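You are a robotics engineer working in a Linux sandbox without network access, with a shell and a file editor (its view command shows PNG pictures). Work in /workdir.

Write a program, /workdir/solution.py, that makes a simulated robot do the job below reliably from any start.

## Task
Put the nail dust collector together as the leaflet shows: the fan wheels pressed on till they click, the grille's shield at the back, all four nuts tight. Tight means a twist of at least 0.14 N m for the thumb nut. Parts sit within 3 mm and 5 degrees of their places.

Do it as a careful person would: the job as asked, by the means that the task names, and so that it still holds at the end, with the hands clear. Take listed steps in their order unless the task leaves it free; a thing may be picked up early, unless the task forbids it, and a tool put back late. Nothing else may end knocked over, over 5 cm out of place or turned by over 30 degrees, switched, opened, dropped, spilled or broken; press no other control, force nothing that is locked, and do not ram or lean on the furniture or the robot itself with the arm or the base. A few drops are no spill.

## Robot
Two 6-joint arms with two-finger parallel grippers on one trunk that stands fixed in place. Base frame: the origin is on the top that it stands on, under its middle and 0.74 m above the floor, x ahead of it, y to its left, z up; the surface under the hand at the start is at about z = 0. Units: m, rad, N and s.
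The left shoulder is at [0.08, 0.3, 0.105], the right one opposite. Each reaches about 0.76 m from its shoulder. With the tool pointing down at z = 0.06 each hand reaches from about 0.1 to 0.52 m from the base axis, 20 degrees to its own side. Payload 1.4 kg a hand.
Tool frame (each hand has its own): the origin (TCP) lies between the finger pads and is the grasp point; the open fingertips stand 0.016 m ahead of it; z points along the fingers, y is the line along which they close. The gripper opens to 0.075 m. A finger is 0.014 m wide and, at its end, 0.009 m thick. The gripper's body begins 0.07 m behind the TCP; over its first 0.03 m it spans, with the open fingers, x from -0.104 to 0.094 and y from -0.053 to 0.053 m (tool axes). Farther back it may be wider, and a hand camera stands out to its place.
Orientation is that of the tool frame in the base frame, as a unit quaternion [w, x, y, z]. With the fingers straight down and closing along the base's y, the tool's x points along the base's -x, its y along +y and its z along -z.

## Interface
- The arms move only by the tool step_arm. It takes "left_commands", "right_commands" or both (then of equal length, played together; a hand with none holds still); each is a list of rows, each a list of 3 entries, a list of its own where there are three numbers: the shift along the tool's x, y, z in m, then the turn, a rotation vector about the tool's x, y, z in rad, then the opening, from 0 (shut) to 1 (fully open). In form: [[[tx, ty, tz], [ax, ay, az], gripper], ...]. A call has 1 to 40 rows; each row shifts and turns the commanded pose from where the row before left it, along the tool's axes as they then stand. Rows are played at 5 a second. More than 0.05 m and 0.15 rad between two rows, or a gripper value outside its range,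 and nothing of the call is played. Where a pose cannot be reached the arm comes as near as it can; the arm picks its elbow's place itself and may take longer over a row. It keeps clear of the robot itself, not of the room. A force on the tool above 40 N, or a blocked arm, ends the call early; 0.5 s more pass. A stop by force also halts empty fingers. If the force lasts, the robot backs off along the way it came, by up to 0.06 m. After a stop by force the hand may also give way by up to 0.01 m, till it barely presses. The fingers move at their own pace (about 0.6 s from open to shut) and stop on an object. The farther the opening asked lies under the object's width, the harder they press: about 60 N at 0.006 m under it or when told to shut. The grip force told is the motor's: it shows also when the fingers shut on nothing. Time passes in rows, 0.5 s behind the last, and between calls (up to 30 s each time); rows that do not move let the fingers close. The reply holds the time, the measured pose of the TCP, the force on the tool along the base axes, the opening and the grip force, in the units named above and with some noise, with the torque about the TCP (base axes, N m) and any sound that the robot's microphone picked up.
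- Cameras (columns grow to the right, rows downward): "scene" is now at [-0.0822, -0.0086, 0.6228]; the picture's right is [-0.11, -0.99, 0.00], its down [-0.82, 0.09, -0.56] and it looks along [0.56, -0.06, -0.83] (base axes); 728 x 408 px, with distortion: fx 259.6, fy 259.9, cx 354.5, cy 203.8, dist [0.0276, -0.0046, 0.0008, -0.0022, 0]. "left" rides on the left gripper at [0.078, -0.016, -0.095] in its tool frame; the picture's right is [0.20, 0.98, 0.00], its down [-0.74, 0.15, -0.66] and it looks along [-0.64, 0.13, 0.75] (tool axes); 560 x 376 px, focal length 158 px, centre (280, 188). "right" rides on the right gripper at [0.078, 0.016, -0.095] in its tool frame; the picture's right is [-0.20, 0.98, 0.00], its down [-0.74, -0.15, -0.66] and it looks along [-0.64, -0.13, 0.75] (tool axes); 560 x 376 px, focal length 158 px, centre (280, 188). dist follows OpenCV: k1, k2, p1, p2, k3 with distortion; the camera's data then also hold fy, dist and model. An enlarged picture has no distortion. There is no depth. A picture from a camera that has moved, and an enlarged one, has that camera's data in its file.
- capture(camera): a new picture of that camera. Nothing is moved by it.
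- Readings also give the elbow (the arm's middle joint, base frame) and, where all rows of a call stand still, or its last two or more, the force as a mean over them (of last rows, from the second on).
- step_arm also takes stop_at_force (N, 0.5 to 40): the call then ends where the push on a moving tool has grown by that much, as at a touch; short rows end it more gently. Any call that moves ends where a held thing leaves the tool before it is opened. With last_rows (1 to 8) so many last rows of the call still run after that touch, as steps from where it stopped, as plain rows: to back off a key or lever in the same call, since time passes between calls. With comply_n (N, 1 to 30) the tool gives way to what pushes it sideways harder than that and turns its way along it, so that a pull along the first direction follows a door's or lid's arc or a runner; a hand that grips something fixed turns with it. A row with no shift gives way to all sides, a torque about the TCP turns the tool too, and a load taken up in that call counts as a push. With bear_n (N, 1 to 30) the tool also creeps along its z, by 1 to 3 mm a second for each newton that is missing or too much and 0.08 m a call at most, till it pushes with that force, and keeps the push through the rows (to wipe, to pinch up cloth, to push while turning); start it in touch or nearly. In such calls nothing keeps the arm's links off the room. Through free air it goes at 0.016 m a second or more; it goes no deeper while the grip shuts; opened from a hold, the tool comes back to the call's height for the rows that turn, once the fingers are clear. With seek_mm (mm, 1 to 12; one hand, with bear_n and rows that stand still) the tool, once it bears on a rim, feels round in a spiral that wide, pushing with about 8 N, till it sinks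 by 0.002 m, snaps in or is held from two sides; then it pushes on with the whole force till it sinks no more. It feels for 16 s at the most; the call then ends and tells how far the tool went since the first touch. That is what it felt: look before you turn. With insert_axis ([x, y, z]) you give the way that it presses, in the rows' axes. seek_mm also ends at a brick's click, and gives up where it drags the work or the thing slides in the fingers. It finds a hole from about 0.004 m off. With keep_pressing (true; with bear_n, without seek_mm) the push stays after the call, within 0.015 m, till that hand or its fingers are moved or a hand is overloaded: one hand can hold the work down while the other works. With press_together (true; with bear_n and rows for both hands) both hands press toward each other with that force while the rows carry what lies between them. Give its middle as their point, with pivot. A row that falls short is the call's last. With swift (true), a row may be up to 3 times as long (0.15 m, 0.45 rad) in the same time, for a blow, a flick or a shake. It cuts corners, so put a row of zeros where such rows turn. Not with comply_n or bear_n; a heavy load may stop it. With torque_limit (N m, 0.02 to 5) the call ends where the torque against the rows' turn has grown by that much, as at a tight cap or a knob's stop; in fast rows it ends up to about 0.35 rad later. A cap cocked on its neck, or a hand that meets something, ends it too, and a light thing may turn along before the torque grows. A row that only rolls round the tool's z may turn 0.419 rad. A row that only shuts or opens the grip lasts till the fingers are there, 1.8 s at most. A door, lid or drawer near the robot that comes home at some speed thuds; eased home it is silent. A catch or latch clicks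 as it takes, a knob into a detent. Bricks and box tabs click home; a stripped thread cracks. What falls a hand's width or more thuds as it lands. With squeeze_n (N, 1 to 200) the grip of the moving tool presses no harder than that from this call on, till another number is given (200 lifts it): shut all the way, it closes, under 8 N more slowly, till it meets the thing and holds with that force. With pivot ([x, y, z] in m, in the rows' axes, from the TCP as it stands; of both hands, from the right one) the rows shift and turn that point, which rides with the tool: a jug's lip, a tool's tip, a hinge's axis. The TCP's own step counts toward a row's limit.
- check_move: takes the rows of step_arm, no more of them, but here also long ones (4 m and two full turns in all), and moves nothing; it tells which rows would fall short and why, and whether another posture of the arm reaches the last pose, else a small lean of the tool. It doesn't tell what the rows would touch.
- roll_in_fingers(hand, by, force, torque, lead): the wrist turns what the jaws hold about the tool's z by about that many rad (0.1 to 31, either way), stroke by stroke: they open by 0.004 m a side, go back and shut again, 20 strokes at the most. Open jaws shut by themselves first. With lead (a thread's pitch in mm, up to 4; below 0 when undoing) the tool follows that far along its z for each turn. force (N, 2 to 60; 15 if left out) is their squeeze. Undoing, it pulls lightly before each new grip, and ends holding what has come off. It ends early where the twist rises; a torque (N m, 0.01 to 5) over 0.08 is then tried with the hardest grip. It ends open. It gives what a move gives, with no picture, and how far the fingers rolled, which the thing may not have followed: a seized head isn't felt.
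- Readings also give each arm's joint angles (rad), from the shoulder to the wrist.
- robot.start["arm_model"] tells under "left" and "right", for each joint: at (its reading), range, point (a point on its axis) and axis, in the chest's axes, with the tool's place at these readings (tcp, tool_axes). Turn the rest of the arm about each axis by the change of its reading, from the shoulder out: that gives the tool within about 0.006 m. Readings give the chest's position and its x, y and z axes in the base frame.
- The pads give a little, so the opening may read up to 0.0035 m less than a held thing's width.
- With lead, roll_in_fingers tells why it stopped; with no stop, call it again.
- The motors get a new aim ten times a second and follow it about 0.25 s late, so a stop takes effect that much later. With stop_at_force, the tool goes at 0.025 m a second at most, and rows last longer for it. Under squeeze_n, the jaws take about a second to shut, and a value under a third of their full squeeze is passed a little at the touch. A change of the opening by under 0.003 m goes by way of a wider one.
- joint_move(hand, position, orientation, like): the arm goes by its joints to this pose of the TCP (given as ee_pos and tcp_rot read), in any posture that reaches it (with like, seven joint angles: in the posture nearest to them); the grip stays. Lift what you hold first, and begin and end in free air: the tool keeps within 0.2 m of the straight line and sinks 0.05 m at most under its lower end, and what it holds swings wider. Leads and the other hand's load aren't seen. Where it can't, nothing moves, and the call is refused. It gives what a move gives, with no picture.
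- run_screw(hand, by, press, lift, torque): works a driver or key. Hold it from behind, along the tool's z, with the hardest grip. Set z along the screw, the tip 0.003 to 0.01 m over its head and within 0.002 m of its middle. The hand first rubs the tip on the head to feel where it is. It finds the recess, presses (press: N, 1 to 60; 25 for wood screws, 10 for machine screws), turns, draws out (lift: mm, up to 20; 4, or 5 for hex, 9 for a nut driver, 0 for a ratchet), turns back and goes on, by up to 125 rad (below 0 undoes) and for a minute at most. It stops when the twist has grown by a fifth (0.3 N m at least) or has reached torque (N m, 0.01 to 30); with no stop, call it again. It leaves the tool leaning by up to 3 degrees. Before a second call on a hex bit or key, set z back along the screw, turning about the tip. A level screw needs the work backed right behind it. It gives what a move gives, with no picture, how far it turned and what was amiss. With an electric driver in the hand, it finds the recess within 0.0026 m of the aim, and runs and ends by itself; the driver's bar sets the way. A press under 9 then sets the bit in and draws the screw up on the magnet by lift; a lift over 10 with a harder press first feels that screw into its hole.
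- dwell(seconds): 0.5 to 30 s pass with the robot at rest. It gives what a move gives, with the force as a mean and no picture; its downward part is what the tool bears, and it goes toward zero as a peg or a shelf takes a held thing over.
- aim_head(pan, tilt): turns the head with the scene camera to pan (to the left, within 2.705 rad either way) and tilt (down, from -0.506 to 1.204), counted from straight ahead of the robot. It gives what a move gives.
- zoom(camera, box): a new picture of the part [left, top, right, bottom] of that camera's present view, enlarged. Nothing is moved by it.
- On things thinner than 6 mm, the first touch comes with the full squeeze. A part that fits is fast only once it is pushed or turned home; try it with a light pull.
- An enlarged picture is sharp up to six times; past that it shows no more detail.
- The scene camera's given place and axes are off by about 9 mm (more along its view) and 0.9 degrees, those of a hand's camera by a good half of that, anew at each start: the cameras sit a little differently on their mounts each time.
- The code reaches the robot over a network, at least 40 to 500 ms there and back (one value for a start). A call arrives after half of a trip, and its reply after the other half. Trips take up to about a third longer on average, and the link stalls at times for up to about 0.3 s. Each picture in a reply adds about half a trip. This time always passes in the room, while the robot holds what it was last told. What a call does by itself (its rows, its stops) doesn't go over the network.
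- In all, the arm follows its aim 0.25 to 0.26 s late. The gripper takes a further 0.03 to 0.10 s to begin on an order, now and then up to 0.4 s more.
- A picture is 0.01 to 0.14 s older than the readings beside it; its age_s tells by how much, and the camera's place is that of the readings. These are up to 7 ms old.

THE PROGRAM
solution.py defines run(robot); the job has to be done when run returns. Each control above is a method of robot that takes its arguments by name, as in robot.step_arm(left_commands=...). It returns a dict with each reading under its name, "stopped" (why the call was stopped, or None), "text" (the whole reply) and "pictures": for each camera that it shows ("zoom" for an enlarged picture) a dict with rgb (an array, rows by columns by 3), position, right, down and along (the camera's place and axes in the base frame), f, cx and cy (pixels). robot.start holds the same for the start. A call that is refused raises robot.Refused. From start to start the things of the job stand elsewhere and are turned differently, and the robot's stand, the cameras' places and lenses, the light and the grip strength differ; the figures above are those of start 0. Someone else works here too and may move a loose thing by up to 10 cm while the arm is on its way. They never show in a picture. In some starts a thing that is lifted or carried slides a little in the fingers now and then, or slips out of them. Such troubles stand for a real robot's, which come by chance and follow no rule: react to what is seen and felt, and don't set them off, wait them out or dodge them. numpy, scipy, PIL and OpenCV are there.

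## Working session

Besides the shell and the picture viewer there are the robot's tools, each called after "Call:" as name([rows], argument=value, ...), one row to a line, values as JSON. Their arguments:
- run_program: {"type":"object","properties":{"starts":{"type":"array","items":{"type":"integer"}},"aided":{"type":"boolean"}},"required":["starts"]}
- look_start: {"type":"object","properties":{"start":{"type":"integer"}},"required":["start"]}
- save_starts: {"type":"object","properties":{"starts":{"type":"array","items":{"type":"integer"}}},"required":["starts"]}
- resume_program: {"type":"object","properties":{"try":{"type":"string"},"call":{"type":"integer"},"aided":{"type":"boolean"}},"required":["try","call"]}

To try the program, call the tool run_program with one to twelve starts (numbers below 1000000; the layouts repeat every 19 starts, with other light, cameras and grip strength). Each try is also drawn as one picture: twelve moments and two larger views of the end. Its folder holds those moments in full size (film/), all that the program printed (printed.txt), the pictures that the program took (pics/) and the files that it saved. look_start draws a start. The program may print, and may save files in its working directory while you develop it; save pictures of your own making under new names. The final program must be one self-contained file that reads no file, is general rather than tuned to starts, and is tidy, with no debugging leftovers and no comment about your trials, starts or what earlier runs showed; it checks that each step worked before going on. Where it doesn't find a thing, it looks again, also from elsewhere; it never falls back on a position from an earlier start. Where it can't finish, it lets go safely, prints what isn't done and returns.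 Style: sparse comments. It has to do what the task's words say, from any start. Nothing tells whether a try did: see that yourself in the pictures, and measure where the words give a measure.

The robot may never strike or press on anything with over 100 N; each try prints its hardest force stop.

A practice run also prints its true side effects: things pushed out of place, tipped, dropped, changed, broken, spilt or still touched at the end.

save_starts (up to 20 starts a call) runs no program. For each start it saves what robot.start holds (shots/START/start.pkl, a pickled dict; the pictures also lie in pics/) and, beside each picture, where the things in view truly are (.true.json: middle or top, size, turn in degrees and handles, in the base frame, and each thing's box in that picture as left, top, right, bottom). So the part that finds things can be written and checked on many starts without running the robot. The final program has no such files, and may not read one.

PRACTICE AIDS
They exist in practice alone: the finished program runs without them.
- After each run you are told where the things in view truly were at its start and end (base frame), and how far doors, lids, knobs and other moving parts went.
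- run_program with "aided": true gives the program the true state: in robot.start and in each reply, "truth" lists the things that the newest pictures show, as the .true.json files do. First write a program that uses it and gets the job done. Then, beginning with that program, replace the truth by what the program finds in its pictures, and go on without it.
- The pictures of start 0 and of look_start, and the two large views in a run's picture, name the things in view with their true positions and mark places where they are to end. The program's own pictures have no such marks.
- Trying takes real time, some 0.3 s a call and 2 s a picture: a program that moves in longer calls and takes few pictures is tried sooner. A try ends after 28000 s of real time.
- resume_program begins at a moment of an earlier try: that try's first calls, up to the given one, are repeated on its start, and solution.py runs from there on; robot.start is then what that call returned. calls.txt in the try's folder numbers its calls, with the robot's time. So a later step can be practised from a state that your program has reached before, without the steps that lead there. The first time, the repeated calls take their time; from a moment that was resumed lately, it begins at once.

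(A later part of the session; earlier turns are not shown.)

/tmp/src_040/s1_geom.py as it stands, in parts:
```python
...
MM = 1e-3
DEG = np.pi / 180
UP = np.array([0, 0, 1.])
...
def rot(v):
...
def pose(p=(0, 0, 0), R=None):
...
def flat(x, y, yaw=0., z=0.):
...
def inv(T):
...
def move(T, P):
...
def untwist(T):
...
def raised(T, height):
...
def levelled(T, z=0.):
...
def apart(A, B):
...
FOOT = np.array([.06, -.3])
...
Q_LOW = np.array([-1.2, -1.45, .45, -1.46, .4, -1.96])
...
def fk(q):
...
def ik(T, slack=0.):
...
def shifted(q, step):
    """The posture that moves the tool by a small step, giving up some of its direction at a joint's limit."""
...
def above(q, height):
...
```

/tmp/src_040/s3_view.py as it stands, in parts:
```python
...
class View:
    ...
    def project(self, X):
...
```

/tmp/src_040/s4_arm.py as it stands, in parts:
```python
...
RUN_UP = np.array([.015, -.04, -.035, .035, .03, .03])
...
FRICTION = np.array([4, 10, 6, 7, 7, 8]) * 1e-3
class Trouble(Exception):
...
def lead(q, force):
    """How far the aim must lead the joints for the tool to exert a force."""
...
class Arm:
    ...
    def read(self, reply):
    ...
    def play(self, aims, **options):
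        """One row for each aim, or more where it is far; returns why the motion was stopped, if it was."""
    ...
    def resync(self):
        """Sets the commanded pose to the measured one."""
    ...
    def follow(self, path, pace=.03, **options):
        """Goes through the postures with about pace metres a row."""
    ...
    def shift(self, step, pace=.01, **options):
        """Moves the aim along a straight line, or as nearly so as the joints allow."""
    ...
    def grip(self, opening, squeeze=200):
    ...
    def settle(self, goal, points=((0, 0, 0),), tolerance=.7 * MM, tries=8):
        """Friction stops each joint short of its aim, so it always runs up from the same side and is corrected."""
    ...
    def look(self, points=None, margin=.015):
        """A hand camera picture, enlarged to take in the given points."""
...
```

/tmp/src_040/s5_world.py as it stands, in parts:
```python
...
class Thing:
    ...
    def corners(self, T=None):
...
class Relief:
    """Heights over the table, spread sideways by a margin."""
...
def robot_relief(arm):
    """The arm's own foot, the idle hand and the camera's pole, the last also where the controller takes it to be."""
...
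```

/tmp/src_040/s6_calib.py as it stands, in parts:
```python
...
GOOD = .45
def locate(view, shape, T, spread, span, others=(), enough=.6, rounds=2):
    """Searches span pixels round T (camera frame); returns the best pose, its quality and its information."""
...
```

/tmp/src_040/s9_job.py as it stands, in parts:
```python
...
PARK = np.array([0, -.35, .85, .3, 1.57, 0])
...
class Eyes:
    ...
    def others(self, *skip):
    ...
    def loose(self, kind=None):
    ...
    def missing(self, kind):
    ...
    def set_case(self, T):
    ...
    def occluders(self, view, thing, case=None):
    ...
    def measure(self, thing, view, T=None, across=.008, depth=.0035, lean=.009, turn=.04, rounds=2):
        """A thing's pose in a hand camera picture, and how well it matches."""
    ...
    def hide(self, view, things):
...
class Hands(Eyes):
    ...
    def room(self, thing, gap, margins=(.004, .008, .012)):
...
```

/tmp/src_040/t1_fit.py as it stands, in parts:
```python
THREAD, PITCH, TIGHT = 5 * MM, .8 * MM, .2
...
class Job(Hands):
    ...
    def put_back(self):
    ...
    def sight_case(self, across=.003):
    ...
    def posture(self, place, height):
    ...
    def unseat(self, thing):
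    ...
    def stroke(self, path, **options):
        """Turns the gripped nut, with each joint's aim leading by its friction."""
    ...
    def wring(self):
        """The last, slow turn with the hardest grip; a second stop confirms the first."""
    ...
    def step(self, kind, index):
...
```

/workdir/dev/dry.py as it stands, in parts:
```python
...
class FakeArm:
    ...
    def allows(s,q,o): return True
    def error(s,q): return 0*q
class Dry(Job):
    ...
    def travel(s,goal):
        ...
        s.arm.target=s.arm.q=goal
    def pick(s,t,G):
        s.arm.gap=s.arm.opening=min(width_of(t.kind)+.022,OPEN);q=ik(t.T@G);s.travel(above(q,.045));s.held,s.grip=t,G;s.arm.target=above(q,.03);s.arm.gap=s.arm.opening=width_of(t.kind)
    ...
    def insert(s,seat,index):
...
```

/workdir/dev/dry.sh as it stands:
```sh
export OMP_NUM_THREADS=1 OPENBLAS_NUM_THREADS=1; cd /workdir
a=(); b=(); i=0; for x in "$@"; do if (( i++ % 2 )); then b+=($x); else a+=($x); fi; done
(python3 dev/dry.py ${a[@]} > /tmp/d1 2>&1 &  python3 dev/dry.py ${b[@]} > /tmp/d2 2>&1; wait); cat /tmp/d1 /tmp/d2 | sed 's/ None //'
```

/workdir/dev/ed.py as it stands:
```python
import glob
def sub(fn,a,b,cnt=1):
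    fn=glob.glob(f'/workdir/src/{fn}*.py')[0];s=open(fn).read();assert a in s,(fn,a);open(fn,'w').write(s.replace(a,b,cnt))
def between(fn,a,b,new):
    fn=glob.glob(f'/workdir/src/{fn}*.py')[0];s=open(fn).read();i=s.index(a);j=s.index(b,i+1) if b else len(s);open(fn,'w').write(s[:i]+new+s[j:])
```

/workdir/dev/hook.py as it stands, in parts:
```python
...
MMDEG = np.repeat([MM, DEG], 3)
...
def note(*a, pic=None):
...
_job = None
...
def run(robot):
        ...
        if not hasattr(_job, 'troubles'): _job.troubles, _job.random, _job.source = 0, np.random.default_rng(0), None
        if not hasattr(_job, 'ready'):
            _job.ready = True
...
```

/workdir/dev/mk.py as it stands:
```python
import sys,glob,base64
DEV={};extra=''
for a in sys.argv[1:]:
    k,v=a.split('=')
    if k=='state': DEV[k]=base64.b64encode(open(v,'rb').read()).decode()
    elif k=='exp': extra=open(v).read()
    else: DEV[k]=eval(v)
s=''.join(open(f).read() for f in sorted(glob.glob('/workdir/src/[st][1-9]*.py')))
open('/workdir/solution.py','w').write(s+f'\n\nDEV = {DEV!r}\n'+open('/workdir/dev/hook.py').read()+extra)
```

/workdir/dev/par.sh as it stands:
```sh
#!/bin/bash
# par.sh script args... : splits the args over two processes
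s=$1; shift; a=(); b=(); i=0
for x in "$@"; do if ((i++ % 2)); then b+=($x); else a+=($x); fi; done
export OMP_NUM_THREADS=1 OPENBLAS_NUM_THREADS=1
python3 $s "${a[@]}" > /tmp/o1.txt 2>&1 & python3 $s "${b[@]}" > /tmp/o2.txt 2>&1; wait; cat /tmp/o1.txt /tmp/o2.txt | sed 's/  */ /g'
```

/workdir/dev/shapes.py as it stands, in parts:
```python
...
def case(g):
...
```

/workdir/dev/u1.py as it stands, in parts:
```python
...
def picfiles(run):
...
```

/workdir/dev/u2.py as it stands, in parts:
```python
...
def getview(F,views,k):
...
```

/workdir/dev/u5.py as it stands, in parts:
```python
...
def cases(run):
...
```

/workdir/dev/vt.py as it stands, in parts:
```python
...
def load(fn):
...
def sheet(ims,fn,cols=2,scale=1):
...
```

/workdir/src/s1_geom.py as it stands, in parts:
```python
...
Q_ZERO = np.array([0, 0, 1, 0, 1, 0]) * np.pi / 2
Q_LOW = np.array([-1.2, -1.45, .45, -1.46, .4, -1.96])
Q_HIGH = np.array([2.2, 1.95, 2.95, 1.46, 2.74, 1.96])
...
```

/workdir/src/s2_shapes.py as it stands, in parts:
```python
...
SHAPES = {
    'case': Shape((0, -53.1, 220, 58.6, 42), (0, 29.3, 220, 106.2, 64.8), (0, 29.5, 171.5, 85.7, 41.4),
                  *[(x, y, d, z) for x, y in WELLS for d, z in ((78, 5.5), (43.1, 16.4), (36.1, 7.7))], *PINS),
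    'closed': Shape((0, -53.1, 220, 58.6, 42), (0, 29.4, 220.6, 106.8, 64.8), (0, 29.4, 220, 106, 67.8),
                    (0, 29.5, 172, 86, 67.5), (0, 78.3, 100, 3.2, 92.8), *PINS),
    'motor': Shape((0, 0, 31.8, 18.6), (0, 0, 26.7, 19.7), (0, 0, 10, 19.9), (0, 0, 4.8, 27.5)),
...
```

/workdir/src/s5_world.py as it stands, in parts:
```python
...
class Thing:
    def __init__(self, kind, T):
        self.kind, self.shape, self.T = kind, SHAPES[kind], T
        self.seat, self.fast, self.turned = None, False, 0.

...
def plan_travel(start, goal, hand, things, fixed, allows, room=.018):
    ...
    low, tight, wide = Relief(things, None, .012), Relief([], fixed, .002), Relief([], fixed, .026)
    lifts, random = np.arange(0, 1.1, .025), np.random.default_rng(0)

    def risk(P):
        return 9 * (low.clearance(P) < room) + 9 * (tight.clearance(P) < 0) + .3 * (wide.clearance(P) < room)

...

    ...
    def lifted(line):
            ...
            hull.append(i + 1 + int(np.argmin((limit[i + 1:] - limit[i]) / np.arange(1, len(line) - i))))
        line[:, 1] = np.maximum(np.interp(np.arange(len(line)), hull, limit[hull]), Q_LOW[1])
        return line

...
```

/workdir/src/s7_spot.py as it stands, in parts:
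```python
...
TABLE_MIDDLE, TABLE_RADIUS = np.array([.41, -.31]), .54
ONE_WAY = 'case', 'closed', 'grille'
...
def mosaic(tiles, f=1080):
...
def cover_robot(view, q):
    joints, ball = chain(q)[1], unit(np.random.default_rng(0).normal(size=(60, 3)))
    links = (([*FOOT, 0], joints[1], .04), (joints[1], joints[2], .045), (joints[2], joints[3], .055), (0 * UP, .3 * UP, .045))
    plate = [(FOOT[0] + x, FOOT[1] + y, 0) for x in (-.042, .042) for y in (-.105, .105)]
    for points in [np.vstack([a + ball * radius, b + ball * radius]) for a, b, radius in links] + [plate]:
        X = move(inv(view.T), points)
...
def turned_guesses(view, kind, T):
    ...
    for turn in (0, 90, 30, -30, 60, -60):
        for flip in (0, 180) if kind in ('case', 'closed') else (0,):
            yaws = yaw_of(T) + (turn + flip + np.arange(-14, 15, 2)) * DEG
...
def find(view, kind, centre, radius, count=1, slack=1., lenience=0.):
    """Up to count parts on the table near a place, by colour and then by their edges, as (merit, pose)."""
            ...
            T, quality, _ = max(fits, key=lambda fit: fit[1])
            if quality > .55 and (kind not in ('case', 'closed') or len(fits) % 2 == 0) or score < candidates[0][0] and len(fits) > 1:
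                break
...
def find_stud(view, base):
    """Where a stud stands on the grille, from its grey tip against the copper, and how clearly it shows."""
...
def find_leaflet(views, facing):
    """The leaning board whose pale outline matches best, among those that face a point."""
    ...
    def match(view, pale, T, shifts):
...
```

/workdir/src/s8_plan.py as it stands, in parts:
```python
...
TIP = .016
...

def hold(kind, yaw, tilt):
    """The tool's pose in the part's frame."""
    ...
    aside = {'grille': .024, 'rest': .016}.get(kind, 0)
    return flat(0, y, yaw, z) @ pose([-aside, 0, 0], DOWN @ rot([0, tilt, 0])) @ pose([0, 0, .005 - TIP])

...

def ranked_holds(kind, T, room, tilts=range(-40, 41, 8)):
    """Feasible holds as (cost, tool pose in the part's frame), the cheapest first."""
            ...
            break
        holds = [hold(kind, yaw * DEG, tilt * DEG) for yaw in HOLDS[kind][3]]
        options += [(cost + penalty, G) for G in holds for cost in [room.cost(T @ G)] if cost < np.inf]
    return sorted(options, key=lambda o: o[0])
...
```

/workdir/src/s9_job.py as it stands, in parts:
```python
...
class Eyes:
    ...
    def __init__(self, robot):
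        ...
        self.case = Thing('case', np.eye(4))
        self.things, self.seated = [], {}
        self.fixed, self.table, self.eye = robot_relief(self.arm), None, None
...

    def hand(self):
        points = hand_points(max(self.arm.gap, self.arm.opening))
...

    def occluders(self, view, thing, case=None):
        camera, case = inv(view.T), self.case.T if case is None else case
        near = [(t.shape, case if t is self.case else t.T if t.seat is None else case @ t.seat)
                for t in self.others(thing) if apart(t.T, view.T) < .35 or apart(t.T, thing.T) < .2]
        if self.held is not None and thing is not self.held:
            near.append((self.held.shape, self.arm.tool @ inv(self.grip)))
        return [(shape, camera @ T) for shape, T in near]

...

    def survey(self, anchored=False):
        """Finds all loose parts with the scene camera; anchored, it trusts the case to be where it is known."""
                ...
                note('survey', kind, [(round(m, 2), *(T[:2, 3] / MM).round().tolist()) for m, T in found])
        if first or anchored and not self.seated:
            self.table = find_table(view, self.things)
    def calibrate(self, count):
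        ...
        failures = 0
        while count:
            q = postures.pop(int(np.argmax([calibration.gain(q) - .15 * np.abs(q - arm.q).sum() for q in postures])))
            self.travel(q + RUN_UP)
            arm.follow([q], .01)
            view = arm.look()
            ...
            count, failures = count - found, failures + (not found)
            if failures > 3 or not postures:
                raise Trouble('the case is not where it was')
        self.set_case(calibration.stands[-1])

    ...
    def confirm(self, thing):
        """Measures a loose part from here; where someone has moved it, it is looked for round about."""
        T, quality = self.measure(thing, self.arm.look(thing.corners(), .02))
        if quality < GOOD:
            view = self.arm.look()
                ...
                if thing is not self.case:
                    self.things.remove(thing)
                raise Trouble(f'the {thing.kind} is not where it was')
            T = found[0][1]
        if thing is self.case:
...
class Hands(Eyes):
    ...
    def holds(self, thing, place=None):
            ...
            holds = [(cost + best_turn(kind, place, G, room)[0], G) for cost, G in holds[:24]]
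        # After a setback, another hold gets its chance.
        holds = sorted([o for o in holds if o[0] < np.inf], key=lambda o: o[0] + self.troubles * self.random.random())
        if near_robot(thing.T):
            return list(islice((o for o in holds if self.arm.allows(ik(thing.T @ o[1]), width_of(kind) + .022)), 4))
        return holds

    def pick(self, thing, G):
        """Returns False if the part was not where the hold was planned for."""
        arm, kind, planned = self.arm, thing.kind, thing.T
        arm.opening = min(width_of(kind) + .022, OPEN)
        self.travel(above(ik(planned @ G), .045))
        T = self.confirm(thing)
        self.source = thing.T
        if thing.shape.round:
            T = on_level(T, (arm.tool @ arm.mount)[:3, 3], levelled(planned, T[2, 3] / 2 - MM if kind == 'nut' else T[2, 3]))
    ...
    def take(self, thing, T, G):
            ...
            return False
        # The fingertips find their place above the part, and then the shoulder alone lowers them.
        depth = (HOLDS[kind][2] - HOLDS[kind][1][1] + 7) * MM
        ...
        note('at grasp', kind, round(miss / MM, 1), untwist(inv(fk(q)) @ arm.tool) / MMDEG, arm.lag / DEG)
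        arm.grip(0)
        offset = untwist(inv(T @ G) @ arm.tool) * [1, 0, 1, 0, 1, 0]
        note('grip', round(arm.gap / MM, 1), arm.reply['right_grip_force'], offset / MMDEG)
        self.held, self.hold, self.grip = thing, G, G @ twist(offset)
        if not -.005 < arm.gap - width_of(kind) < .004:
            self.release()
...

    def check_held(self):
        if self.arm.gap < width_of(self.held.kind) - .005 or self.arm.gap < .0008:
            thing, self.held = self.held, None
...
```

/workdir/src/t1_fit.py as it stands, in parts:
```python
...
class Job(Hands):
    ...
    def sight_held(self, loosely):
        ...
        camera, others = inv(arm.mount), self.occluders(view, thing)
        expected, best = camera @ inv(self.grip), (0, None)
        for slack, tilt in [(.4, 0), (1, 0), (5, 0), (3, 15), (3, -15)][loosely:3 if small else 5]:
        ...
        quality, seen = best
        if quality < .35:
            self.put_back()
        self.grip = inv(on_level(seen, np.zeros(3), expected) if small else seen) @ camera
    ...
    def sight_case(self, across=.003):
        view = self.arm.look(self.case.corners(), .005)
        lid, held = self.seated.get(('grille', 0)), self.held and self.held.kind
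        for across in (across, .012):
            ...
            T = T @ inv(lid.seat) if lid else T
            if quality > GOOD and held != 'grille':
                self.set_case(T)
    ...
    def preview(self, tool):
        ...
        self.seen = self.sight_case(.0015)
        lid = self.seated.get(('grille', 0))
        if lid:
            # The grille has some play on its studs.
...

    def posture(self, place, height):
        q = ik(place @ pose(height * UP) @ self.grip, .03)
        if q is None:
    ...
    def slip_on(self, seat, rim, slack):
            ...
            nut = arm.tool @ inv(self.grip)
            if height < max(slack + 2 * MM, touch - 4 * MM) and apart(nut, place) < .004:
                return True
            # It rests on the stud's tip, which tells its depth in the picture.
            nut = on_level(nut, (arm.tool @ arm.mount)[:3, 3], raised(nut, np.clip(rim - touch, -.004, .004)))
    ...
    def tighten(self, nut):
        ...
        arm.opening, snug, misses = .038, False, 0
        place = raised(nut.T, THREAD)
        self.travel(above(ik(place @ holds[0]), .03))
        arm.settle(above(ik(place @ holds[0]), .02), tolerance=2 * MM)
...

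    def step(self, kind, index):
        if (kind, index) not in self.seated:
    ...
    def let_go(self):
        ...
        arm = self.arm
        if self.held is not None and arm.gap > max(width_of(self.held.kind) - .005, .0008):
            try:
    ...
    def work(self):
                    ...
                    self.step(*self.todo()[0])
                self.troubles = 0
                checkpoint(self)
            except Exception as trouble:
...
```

```bash
cd /workdir; cat > /tmp/p.py <<'EOF'
import sys; sys.path.insert(0,'/workdir/dev')
from ed import *
sub('s1','-1.45, .45, -1.46','-1.45, .52, -1.46')
sub('s5',"self.seat, self.fast, self.turned = None, False, 0.","self.seat, self.fast, self.turned, self.stud = None, False, 0., None")
# F
sub('s5',"""    lifts, random = np.arange(0, 1.1, .025), np.random.default_rng(0)
""","""    lifts, random = np.arange(0, 1.1, .025), np.random.default_rng(0)
    # Farther back than this the elbow would near the wall behind the robot.
    farthest = min(-.7, start[1], goal[1])
""")
sub('s5',"hull, limit[hull]), Q_LOW[1])","hull, limit[hull]), farthest)")
# E
sub('s8',"def hold(kind, yaw, tilt):","def hold(kind, yaw, tilt, side=0.):")
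sub('s8',"DOWN @ rot([0, tilt, 0])) @ pose([0, 0, .005 - TIP])","DOWN @ rot([0, tilt, 0]) @ rot([side, 0, 0])) @ pose((.005 - TIP) * UP)")
sub('s8',"tilts=range(-40, 41, 8)):","tilts=range(-40, 41, 8), sides=(0,)):")
sub('s8',"holds = [hold(kind, yaw * DEG, tilt * DEG) for yaw in HOLDS[kind][3]]\n        options += [(cost + penalty, G) for G in holds for cost in [room.cost(T @ G)] if cost < np.inf]",
"""for yaw, side in product(HOLDS[kind][3], sides):
            G = hold(kind, yaw * DEG, tilt * DEG, side * DEG)
            cost = room.cost(T @ G) + penalty + abs(side) / 8
            options += [(cost, G)] * int(cost < np.inf)""")
between('s9',"        # After a setback, another hold","    def pick(",'''        # After a setback, another hold gets its chance.
        holds = sorted([o for o in holds if o[0] < np.inf], key=lambda o: o[0] + self.troubles * self.random.random())
        if not near_robot(thing.T):
            return holds
        holds = self.allowed(thing, holds)
        if not holds and place is None and thing.shape.round:
            return self.allowed(thing, ranked_holds(kind, thing.T, room, range(-40, 41, 4), (-16, -8, 8, 16)))
        return holds

    def allowed(self, thing, holds):
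        """Close to the robot, the controller has the last word."""
        return list(islice((o for o in holds[:60] if self.arm.allows(ik(thing.T @ o[1]), width_of(thing.kind) + .022)), 4))

''')
# D
between('s9',"        # The fingertips find their place above","        arm.grip(0)\n",'''        # The fingertips find their place above the part; the shoulder lowers them, helped only where it would stray.
        depth = (HOLDS[kind][2] - HOLDS[kind][1][1] + 7) * MM
        hover = q - dip(q, depth)
        stray = (inv(fk(q)) @ fk(hover))[1, 3]
        hover = shifted(hover, fk(q)[:3, 1] * (np.clip(stray, -.006, .006) - stray))
        descent = q - hover + 2 * FRICTION * np.sign(RUN_UP) * ((q - hover) * np.sign(RUN_UP) > .004)
        arm.follow([hover + RUN_UP], .015)
        miss = arm.settle(hover, tolerance=1.2 * MM)
        if miss > .005:
            return False
        arm.play(np.linspace(arm.aim, arm.aim + descent, 2 + int(depth / .005))[1:])
        note('at grasp', kind, round(miss / MM, 1), untwist(inv(fk(q)) @ arm.tool) / MMDEG, arm.lag / DEG)
        if np.linalg.norm((arm.tool - fk(q))[:3, 3]) > .0085:
            raise Trouble(f'the fingers do not get round the {kind}')
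''')
sub('s9',"if not -.005 < arm.gap - width_of(kind) < .004:","if not self.holding() or arm.gap > width_of(kind) + .004:")
sub('s9',"""    def check_held(self):
        if self.arm.gap < width_of(self.held.kind) - .005 or self.arm.gap < .0008:""","""    def holding(self):
        return self.held is not None and self.arm.gap > max(width_of(self.held.kind) - .005, .0008)

    def check_held(self):
        if not self.holding():""")
sub('t1',"if self.held is not None and arm.gap > max(width_of(self.held.kind) - .005, .0008):","if self.holding():")
# A
sub('s9',"""    def hand(self):""",'''    def body(self):
        """The case, in one piece with its grille once that is on."""
        return Thing('closed', self.case.T) if ('grille', 0) in self.seated else self.case

    def hand(self):''')
sub('s9',"""        near = [(t.shape, case if t is self.case else t.T if t.seat is None else case @ t.seat)
                for t in self.others(thing) if apart(t.T, view.T) < .35 or apart(t.T, thing.T) < .2]
""","""        within = [self.case] + [t for t in self.seated.values() if t.kind not in ('nut', 'rest')]
        near = [(t.shape, t.T) for t in self.others(*within if thing.kind == 'closed' else [thing])
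                if apart(t.T, view.T) < .35 or apart(t.T, thing.T) < .2]
""")
sub('s9',"def occluders(self, view, thing, case=None):\n        camera, case = inv(view.T), self.case.T if case is None else case\n","def occluders(self, view, thing):\n")
sub('s9',"return [(shape, camera @ T) for shape, T in near]","return [(shape, inv(view.T) @ T) for shape, T in near]")
between('t1',"        lid, held = self.seated.get","            if quality > GOOD and held != 'grille'","""        held = self.held and self.held.kind
        for across in (across, .012):
            T, quality = self.measure(self.body(), view, across=across, turn=across * 4)
""")
between('t1',"        lid = self.seated.get(('grille', 0))\n        if lid:","\n    def posture(","")
sub('t1',"""apart(nut, place) < .004:
                return True""","""apart(nut, place) < .004:
                self.held.stud = place @ bias
                return True""")
between('t1',"        place = raised(nut.T, THREAD)\n","    def step(",'''        start = ik(raised(nut.T, THREAD) @ holds[0], .1)
        self.travel(above(start, .03))
        arm.settle(above(start, .02), tolerance=2 * MM)
        base = self.sight_case(.002) @ nut.seat
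        if nut.stud is not None and apart(nut.stud, base) < .005:
            base[:2, 3] = nut.stud[:2, 3]
        nut.stud = None
        for count in range(int(75 / (.125 * len(holds))) + 8):
            left = max(THREAD - PITCH * nut.turned / 2 / np.pi, 0)
            place = levelled(base, base[2, 3] + left - MM)
            path = np.array([ik(place @ G, .1) for G in holds])
            arm.settle(path[0], tolerance=(2 if count else 1.5) * MM)
            arm.play([arm.reading])
            arm.grip(0, 200 if snug else 25)
            missed = abs(arm.gap - width_of('nut')) > .004
            if missed:
                misses += 1
            elif not snug:
                options = dict(torque_limit=.1) if left < MM else {}
                snug = self.stroke(path + [lead(q, -2 * UP * (nut.turned < 6)) for q in path], **options)
            elif self.wring():
                note('tight', round(nut.turned, 1))
                arm.grip(.038)
                arm.shift(UP * .04)
                return
            else:
                snug = False
            reached = int(np.argmin(np.abs(path[:, 5] - arm.q[5])))
            nut.turned += .125 * reached
            astray = apart(place @ holds[reached], arm.tool) > .0035
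            note('stroke', round(nut.turned, 1), snug, round(arm.gap / MM, 1), untwist(inv(place @ holds[reached]) @ arm.tool) / MMDEG)
            arm.grip(.038)
            if misses > 2:
                arm.shift(UP * .02)
                base = self.sight_case() @ nut.seat
                if find_stud(arm.look(nut.corners(base), .015), base)[1] > .12:
                    self.unseat(nut)
                raise Trouble('the fingers miss the nut')
            back = path[reached::-2] + RUN_UP * np.linspace(0, .5, reached // 2 + 1)[:, None]
            arm.play([q - arm.error(q) for q in back], swift=True)
            if count % 5 == 4:
                arm.resync()
            if missed or astray:
                arm.settle(path[0], tolerance=2 * MM)
                base = self.sight_case(.002) @ nut.seat
        raise Trouble('the nut does not get tight')

''')
sub('t1',"expected, best = camera @ inv(self.grip), (0, None)","expected = camera @ inv(self.grip)\n        best = 0, expected")
sub('t1',"""        if quality < .35:
            self.put_back()""","""        steady = not loosely and np.linalg.norm((seen - expected)[:3, 3]) < .002
        if quality < (.25 if steady else .35):
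            self.put_back()""")
# survey
between('s9',"    def survey(self","        if first or anchored and not self.seated:",'''    def overview(self):
        """The scene camera's whole picture, and a sharper one of the table put together from enlargements."""
        robot = self.robot
        if self.eye is None:
            self.arm.follow([PARK])
            robot.aim_head(pan=-.45, tilt=.95)
        else:
            self.travel(PARK)
        whole = robot.capture(camera='scene')['pictures']['scene']
        size = np.tile(whole['rgb'].shape[1::-1], 2)
        boxes = [np.array([x - .34, y - .19, x + .34, y + .19]) * whole['f'] + [whole['cx'], whole['cy']] * 2
                 for y in (-.36, 0, .36) for x in (-.32, .32)]
        view = mosaic([robot.zoom(camera='scene', box=np.clip(b, 0, size).tolist())['pictures']['zoom'] for b in boxes])
        view.T = view.T if self.eye is None else self.eye
        cover_robot(view, self.arm.q)
        return View(whole), view

    def survey(self, anchored=False):
        """Finds all loose parts with the scene camera; anchored, it trusts the case to be where it is known."""
        first, known, lenience = self.eye is None, self.loose(), .1 * max(self.troubles - 1, 0)
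        whole, view = self.overview()
        self.things = [self.case, *self.seated.values()]
        T, quality = (None, 0) if first else self.measure(self.body(), view, depth=.005, lean=.01)
        if quality < GOOD:
            anchored = False
            found = find(view, self.body().kind, TABLE_MIDDLE, .45, slack=6 if first else 1, lenience=lenience)
            if not found:
                self.things += known
                raise Trouble('the case is not in sight')
            T = found[0][1]
        if first or anchored:
            view.T = self.eye = (self.case.T if anchored else levelled(T)) @ inv(T) @ view.T
        if not anchored:
            self.set_case(T)
        if first:
            views, correction = [View(self.robot.start['pictures']['scene']), whole], inv(whole.T) @ view.T
            for other in views:
                other.T = other.T @ correction
            self.leaflet_seen = inv(view.T) @ find_leaflet(views, self.case.T[:2, 3])
        self.leaflet = Thing('leaflet', levelled(view.T @ self.leaflet_seen))
        self.fixed = np.maximum(Relief([self.leaflet], None, .006).map, robot_relief(self.arm))
        self.hide(view, [self.leaflet, *self.things, *self.ghosts * (self.troubles % 2 == 0)])
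        for kind in ('grille', 'rest', 'filter', 'guard', 'wheel', 'motor', 'nut'):
            if self.missing(kind) > 0:
                found = find(view, kind, TABLE_MIDDLE, TABLE_RADIUS, self.missing(kind), lenience=lenience)
                self.things += [Thing(kind, levelled(T)) for _, T in found]
                self.hide(view, self.loose(kind))
                note('survey', kind, [(round(m, 2), *(T[:2, 3] / MM).round().tolist()) for m, T in found])
        # A part that is hidden now is looked for first where it was last seen.
        for thing in known:
            if self.missing(thing.kind) > 0 and all(apart(thing.T, t.T) > t.shape.half.min() + .01 for t in self.things):
                self.things.append(thing)
''')
sub('s9',"self.things, self.seated = [], {}","self.things, self.seated, self.ghosts = [], {}, []")
sub('s9',"""                    self.things.remove(thing)
""","""                    self.things.remove(thing)
                    self.ghosts.append(thing)
""")
sub('t1',"                self.troubles = 0\n","                self.troubles, self.ghosts = 0, []\n")
sub('s9',"""        while count:
            q = postures.pop""","""        while count:
            if failures > 3 or not postures:
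                raise Trouble('the case cannot be measured')
            q = postures.pop""")
sub('s9',"""            if failures > 3 or not postures:
                raise Trouble('the case is not where it was')
""","")
EOF
python3 /tmp/p.py && python3 - <<'EOF'
s=open('/workdir/dev/hook.py').read()
s=s.replace("        if not hasattr(_job, 'ready'):","        _job.__dict__.setdefault('ghosts', [])\n        for x in _job.things: x.__dict__.setdefault('stud', None)\n        if not hasattr(_job, 'ready'):")
open('/workdir/dev/hook.py','w').write(s)
EOF
grep -n "occluders(" src/*; cat /tmp/o1.txt /tmp/o2.txt | cut -c1-220 | grep -v "closed:[0-9.]*/[0-9]*$" | head -80
```

```text
src/s9_job.py:60:    def occluders(self, view, thing):
src/s9_job.py:74:        seen, quality, _ = locate(view, thing.shape, seen, spread, span, self.occluders(view, thing), rounds=rounds)
src/s9_job.py:160:            found = calibration.add(view, self.occluders(view, case))
src/t1_fit.py:34:        camera, others = inv(arm.mount), self.occluders(view, thing)
039_start10 574 FALSE-filter:0.15[ 737 -587]d80t89 MISS-filter[ 667 -548]
039_start14 3 low-nut:0.15
039_start16 169 low-motor:0.15
039_start18 3 low-nut:0.17
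040_start34 82 low-nut:0.17
039_start11 3 low-filter:0.15
039_start11 123 low-nut:0.16
039_start11 145 low-nut:0.16
039_start11 202 false-nut:0.10[  7 -31]d368t0 MISS-nut[374 -63]
039_start15 71 LOW-nut:0.13
040_start37 102 MISS-motor[107  79]
040_start37 136 MISS-motor[107  79]
040_start37 201 MISS-motor[107  79]
040_start37 246 MISS-motor[107  79]
040_start39 3 MISS-motor[ 143 -325]
040_start39 100 MISS-motor[ 143 -325] false-nut:0.09[  5 -37]d153t0 MISS-nut[131  50]
040_start39 141 MISS-motor[ 143 -325] false-nut:0.08[  5 -31]d150t0 MISS-nut[131  50]
040_start39 190 MISS-motor[ 143 -325] false-nut:0.09[  6 -35]d152t0 MISS-nut[131  50]
040_start41 146 FALSE-grille:0.56[ 372 -416]d1t179
040_start41 370 FALSE-grille:0.56[ 372 -416]d1t179 FALSE-rest:0.50[ 760 -437]d22t1 MISS-rest[ 740 -429]
```

```bash
cd /workdir; cat > /tmp/p.py <<'EOF'
import sys; sys.path.insert(0,'/workdir/dev')
from ed import *
sub('s7',"for flip in (0, 180) if kind in ('case', 'closed') else (0,):","for flip in (0, 180) if kind in ONE_WAY else (0,):")
sub('s7',"if quality > .55 and (kind not in ('case', 'closed') or len(fits) % 2 == 0) or score","if quality > .55 and (kind not in ONE_WAY or len(fits) % 2 == 0) or score")
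EOF
python3 /tmp/p.py; cat > dev/u8.py <<'EOF'
import os,sys; os.chdir('/workdir'); sys.path.insert(0,'dev')
from u5 import *
ims=[]
for a in sys.argv[1:]:
    run,k=a.split(':')
    for j,n,view,th,L in cases('keep/'+run):
        if n==int(k): break
    im=view.rgb.copy();im[(view.mask>0)&(cv2.erode(view.mask,np.ones((3,3)))==0)]=(0,255,255)
    for kind,T,t in th: cv2.circle(im,view.project(move(inv(view.T),T[:3,3])).astype(int).tolist(),4,(255,0,0),-1)
    ims.append(cv2.resize(im,None,fx=.55,fy=.55,interpolation=cv2.INTER_AREA))
sheet(ims,2)
EOF
python3 dev/u8.py 040_start37:102 040_start39:100 039_start10:574 040_start41:370
```

```text
(no output)
```

View /workdir/view/a.png

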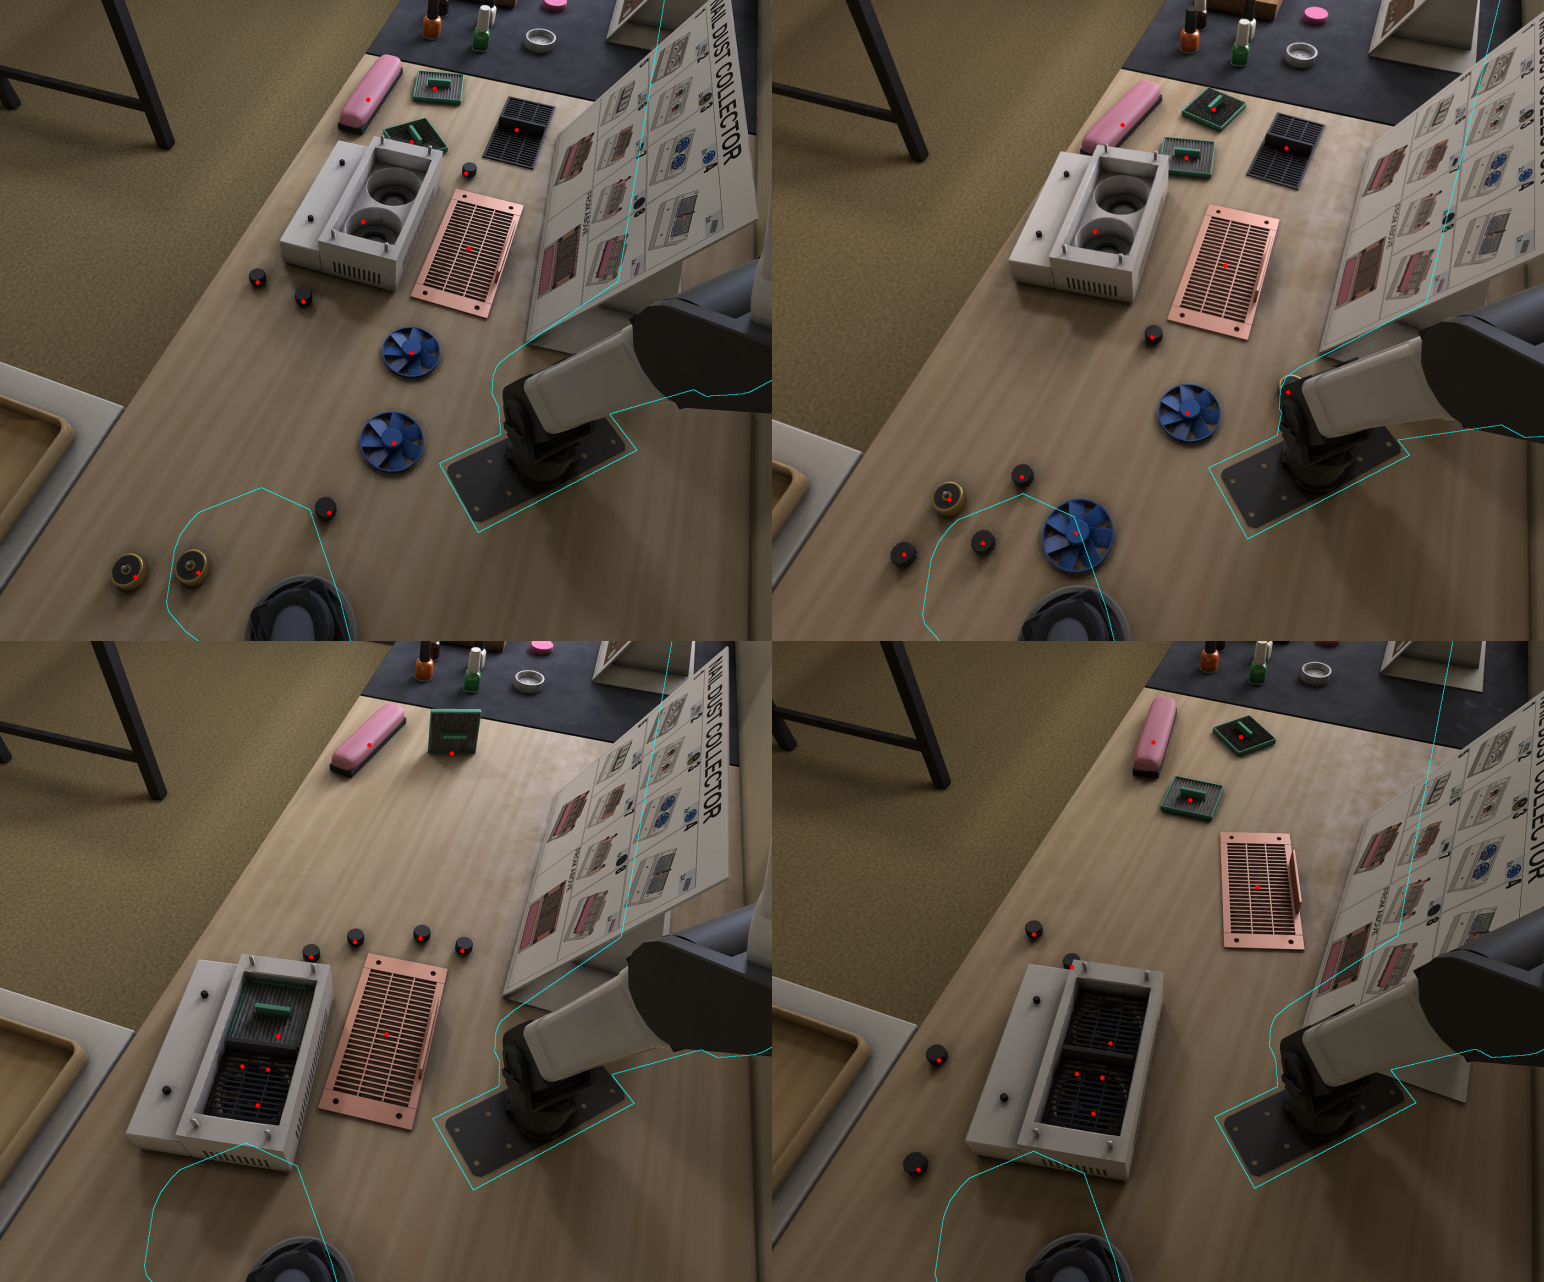

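```bash
cd /workdir; pkill -f u5.py; cat > /tmp/p.py <<'EOF'
import sys; sys.path.insert(0,'/workdir/dev')
from ed import *
sub('s7',"""    links = (([*FOOT, 0], joints[1], .04), (joints[1], joints[2], .045), (joints[2], joints[3], .055), (0 * UP, .3 * UP, .045))
""","""    links = (([*FOOT, 0], joints[1], .04), (joints[1], joints[2], .045), (joints[2], joints[3], .055),
             ([0, 0, 0], [-.06, 0, .3], .05))
""")
EOF
python3 /tmp/p.py; python3 dev/u8.py 040_start37:102 040_start39:100
cat > dev/u9.py <<'EOF'
import os,sys,re; os.chdir('/workdir'); sys.path.insert(0,'dev')
from u2 import *
for run in sys.argv[1:]:
    log,views,F=picfiles(run);out=[]
    for l in open(run+'/log.txt'):
        if ' seated grille' in l or 'at grasp grille' in l and out and 0: break
        m=re.match(r'(\d+) \S+ measure grille (\S+) .*#(\d+)',l)
        if not m: continue
        v,seen,_=getview(F,views,int(m[3]))
        if (v.T@seen)[2,3]>.03: continue
        sp=[.008,.008,.0035,.009,.009,.04];span=np.clip(.016*v.f/max(seen[2,3],.05),5,70)
        q=[locate(v,SHAPES['grille'],seen@flat(.002,.001,a),sp,span)[1] for a in (0,np.pi)]
        out.append(f'{q[0]:.2f}/{q[1]:.2f}')
    print(run[5:],*out,flush=True)
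EOF
bash dev/par.sh dev/u9.py keep/0*
```

```text
039_start10 0.83/0.62
039_start12
039_start14 0.80/0.59
039_start16 0.85/0.61 0.82/0.62
039_start18 0.84/0.62 0.81/0.60
039_start22 0.81/0.55 0.82/0.60
040_start29 0.81/0.57 0.82/0.55 0.79/0.57 0.80/0.61 0.68/0.54 0.69/0.60 0.83/0.57
040_start34 0.83/0.61 0.88/0.61
040_start36 0.82/0.59 0.82/0.63
040_start38 0.84/0.57
040_start40
040_start42 0.82/0.58
039_start11 0.81/0.55 0.84/0.60
039_start13 0.83/0.60 0.59/0.48 0.86/0.61
039_start15 0.82/0.60 0.85/0.62
039_start17
039_start2 0.79/0.69 0.82/0.70 0.77/0.68 0.82/0.67 0.83/0.55
039_start25 0.83/0.56 0.83/0.61
040_start31
040_start35 0.82/0.61 0.81/0.64
040_start37 0.83/0.60
040_start39
040_start41 0.82/0.56
040_start44 0.80/0.64 0.81/0.60
```

View /workdir/view/a.png

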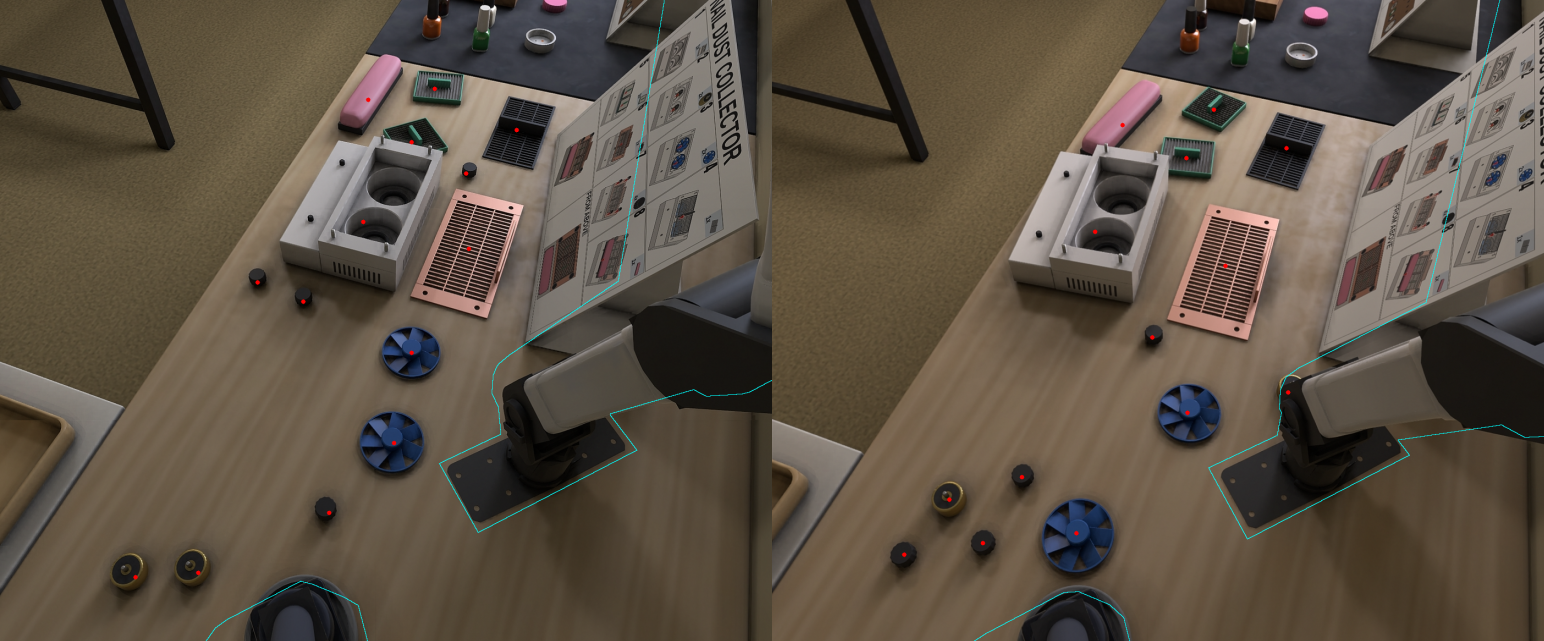

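```bash
cd /workdir; cat > /tmp/p.py <<'EOF'
import sys; sys.path.insert(0,'/workdir/dev')
from ed import *
sub('s7',"([0, 0, 0], [-.06, 0, .3], .05)","([0, 0, 0], [-.06, 0, .3], .058)")
sub('s9',"""        T, quality = self.measure(thing, self.arm.look(thing.corners(), .02))
""","""        view = self.arm.look(thing.corners(), .02)
        T, quality = self.measure(thing, view)
        if thing.kind == 'grille' and quality < .75:
            # From afar, its shield may seem to be on the other side.
            T, quality = max((T, quality), self.measure(thing, view, thing.T @ flat(0, 0, np.pi)), key=lambda m: m[1])
""")
EOF
python3 /tmp/p.py; grep CHECKPOINT runs/040_start35/log.txt; (bash dev/dry.sh $(seq 0 18) > /tmp/dry.txt 2>&1 &); python3 -m pyflakes --version
```

```text
130 212s CHECKPOINT 0 
160 264s CHECKPOINT 1 
189 306s CHECKPOINT 2 
236 369s CHECKPOINT 3 
279 428s CHECKPOINT 4 
344 530s CHECKPOINT 5 
389 605s CHECKPOINT 6 
472 743s CHECKPOINT 7 
506 794s CHECKPOINT 8 
644 1114s CHECKPOINT 9 
766 1400s CHECKPOINT 10 
890 1691s CHECKPOINT 11 
python3.13: No module named pyflakes
```

```bash
cd /workdir; python3 dev/mk.py state=runs/040_start35/state890.z
```

```text
(no output)
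```

Call:
resume_program(try="040_start35", call=890, aided=true)

```text
start 35: the program ran to its end; ended at 2209 s after 294 calls; force stops 0; side effects: none; picture: runs/041_start35/film.png
truly, at the start (base frame, m): dust collector case middle [0.538, -0.288, 0.041], turned -138.0 degrees; fan motor middle [0.464, -0.183, 0.014], turned -55.0 degrees; pleated filter middle [0.636, -0.51, 0.011], turned -27.0 degrees; fan motor middle [0.257, -0.109, 0.014], turned -3.0 degrees; pleated filter middle [0.741, -0.655, 0.011], turned -137.0 degrees; fan guard middle [0.516, -0.742, 0.011], turned -83.0 degrees; top grille middle [0.397, -0.466, 0.014], turned 122.0 degrees; wrist rest middle [0.746, -0.404, 0.018], turned 140.0 degrees; fan wheel middle [0.187, -0.298, 0.008], turned 151.0 degrees; fan wheel middle [0.116, -0.185, 0.008], turned -117.0 degrees; thumb nut middle [0.335, -0.12, 0.008], turned 156.0 degrees; thumb nut middle [0.398, -0.119, 0.008], turned 0.0 degrees; thumb nut middle [0.444, -0.058, 0.008], turned -28.0 degrees; thumb nut middle [0.153, -0.112, 0.008], turned -179.0 degrees; bamboo tray middle [0.323, 0.356, 0.015], turned 45.0 degrees; dust collector leaflet middle [0.224, -0.56, 0.133], turned 135.0 degrees
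truly, at the end (base frame, m): dust collector case middle [0.254, -0.03, 0.041], turned 144.0 degrees; pleated filter middle [0.271, -0.08, 0.056], turned 144.0 degrees; pleated filter middle [0.2, -0.028, 0.056], turned -36.0 degrees; fan guard middle [0.236, -0.054, 0.053], turned -36.0 degrees; top grille middle [0.238, -0.054, 0.081], turned 144.0 degrees; wrist rest middle [0.288, 0.016, 0.063], turned -36.0 degrees; thumb nut middle [0.366, -0.243, 0.008], turned 153.0 degrees; thumb nut middle [0.399, -0.12, 0.008], turned 1.0 degrees; thumb nut middle [0.136, -0.025, 0.078], turned 31.0 degrees; thumb nut middle [0.405, -0.053, 0.008], turned 77.0 degrees; bamboo tray middle [0.323, 0.356, 0.015], turned 45.0 degrees
Done.
```

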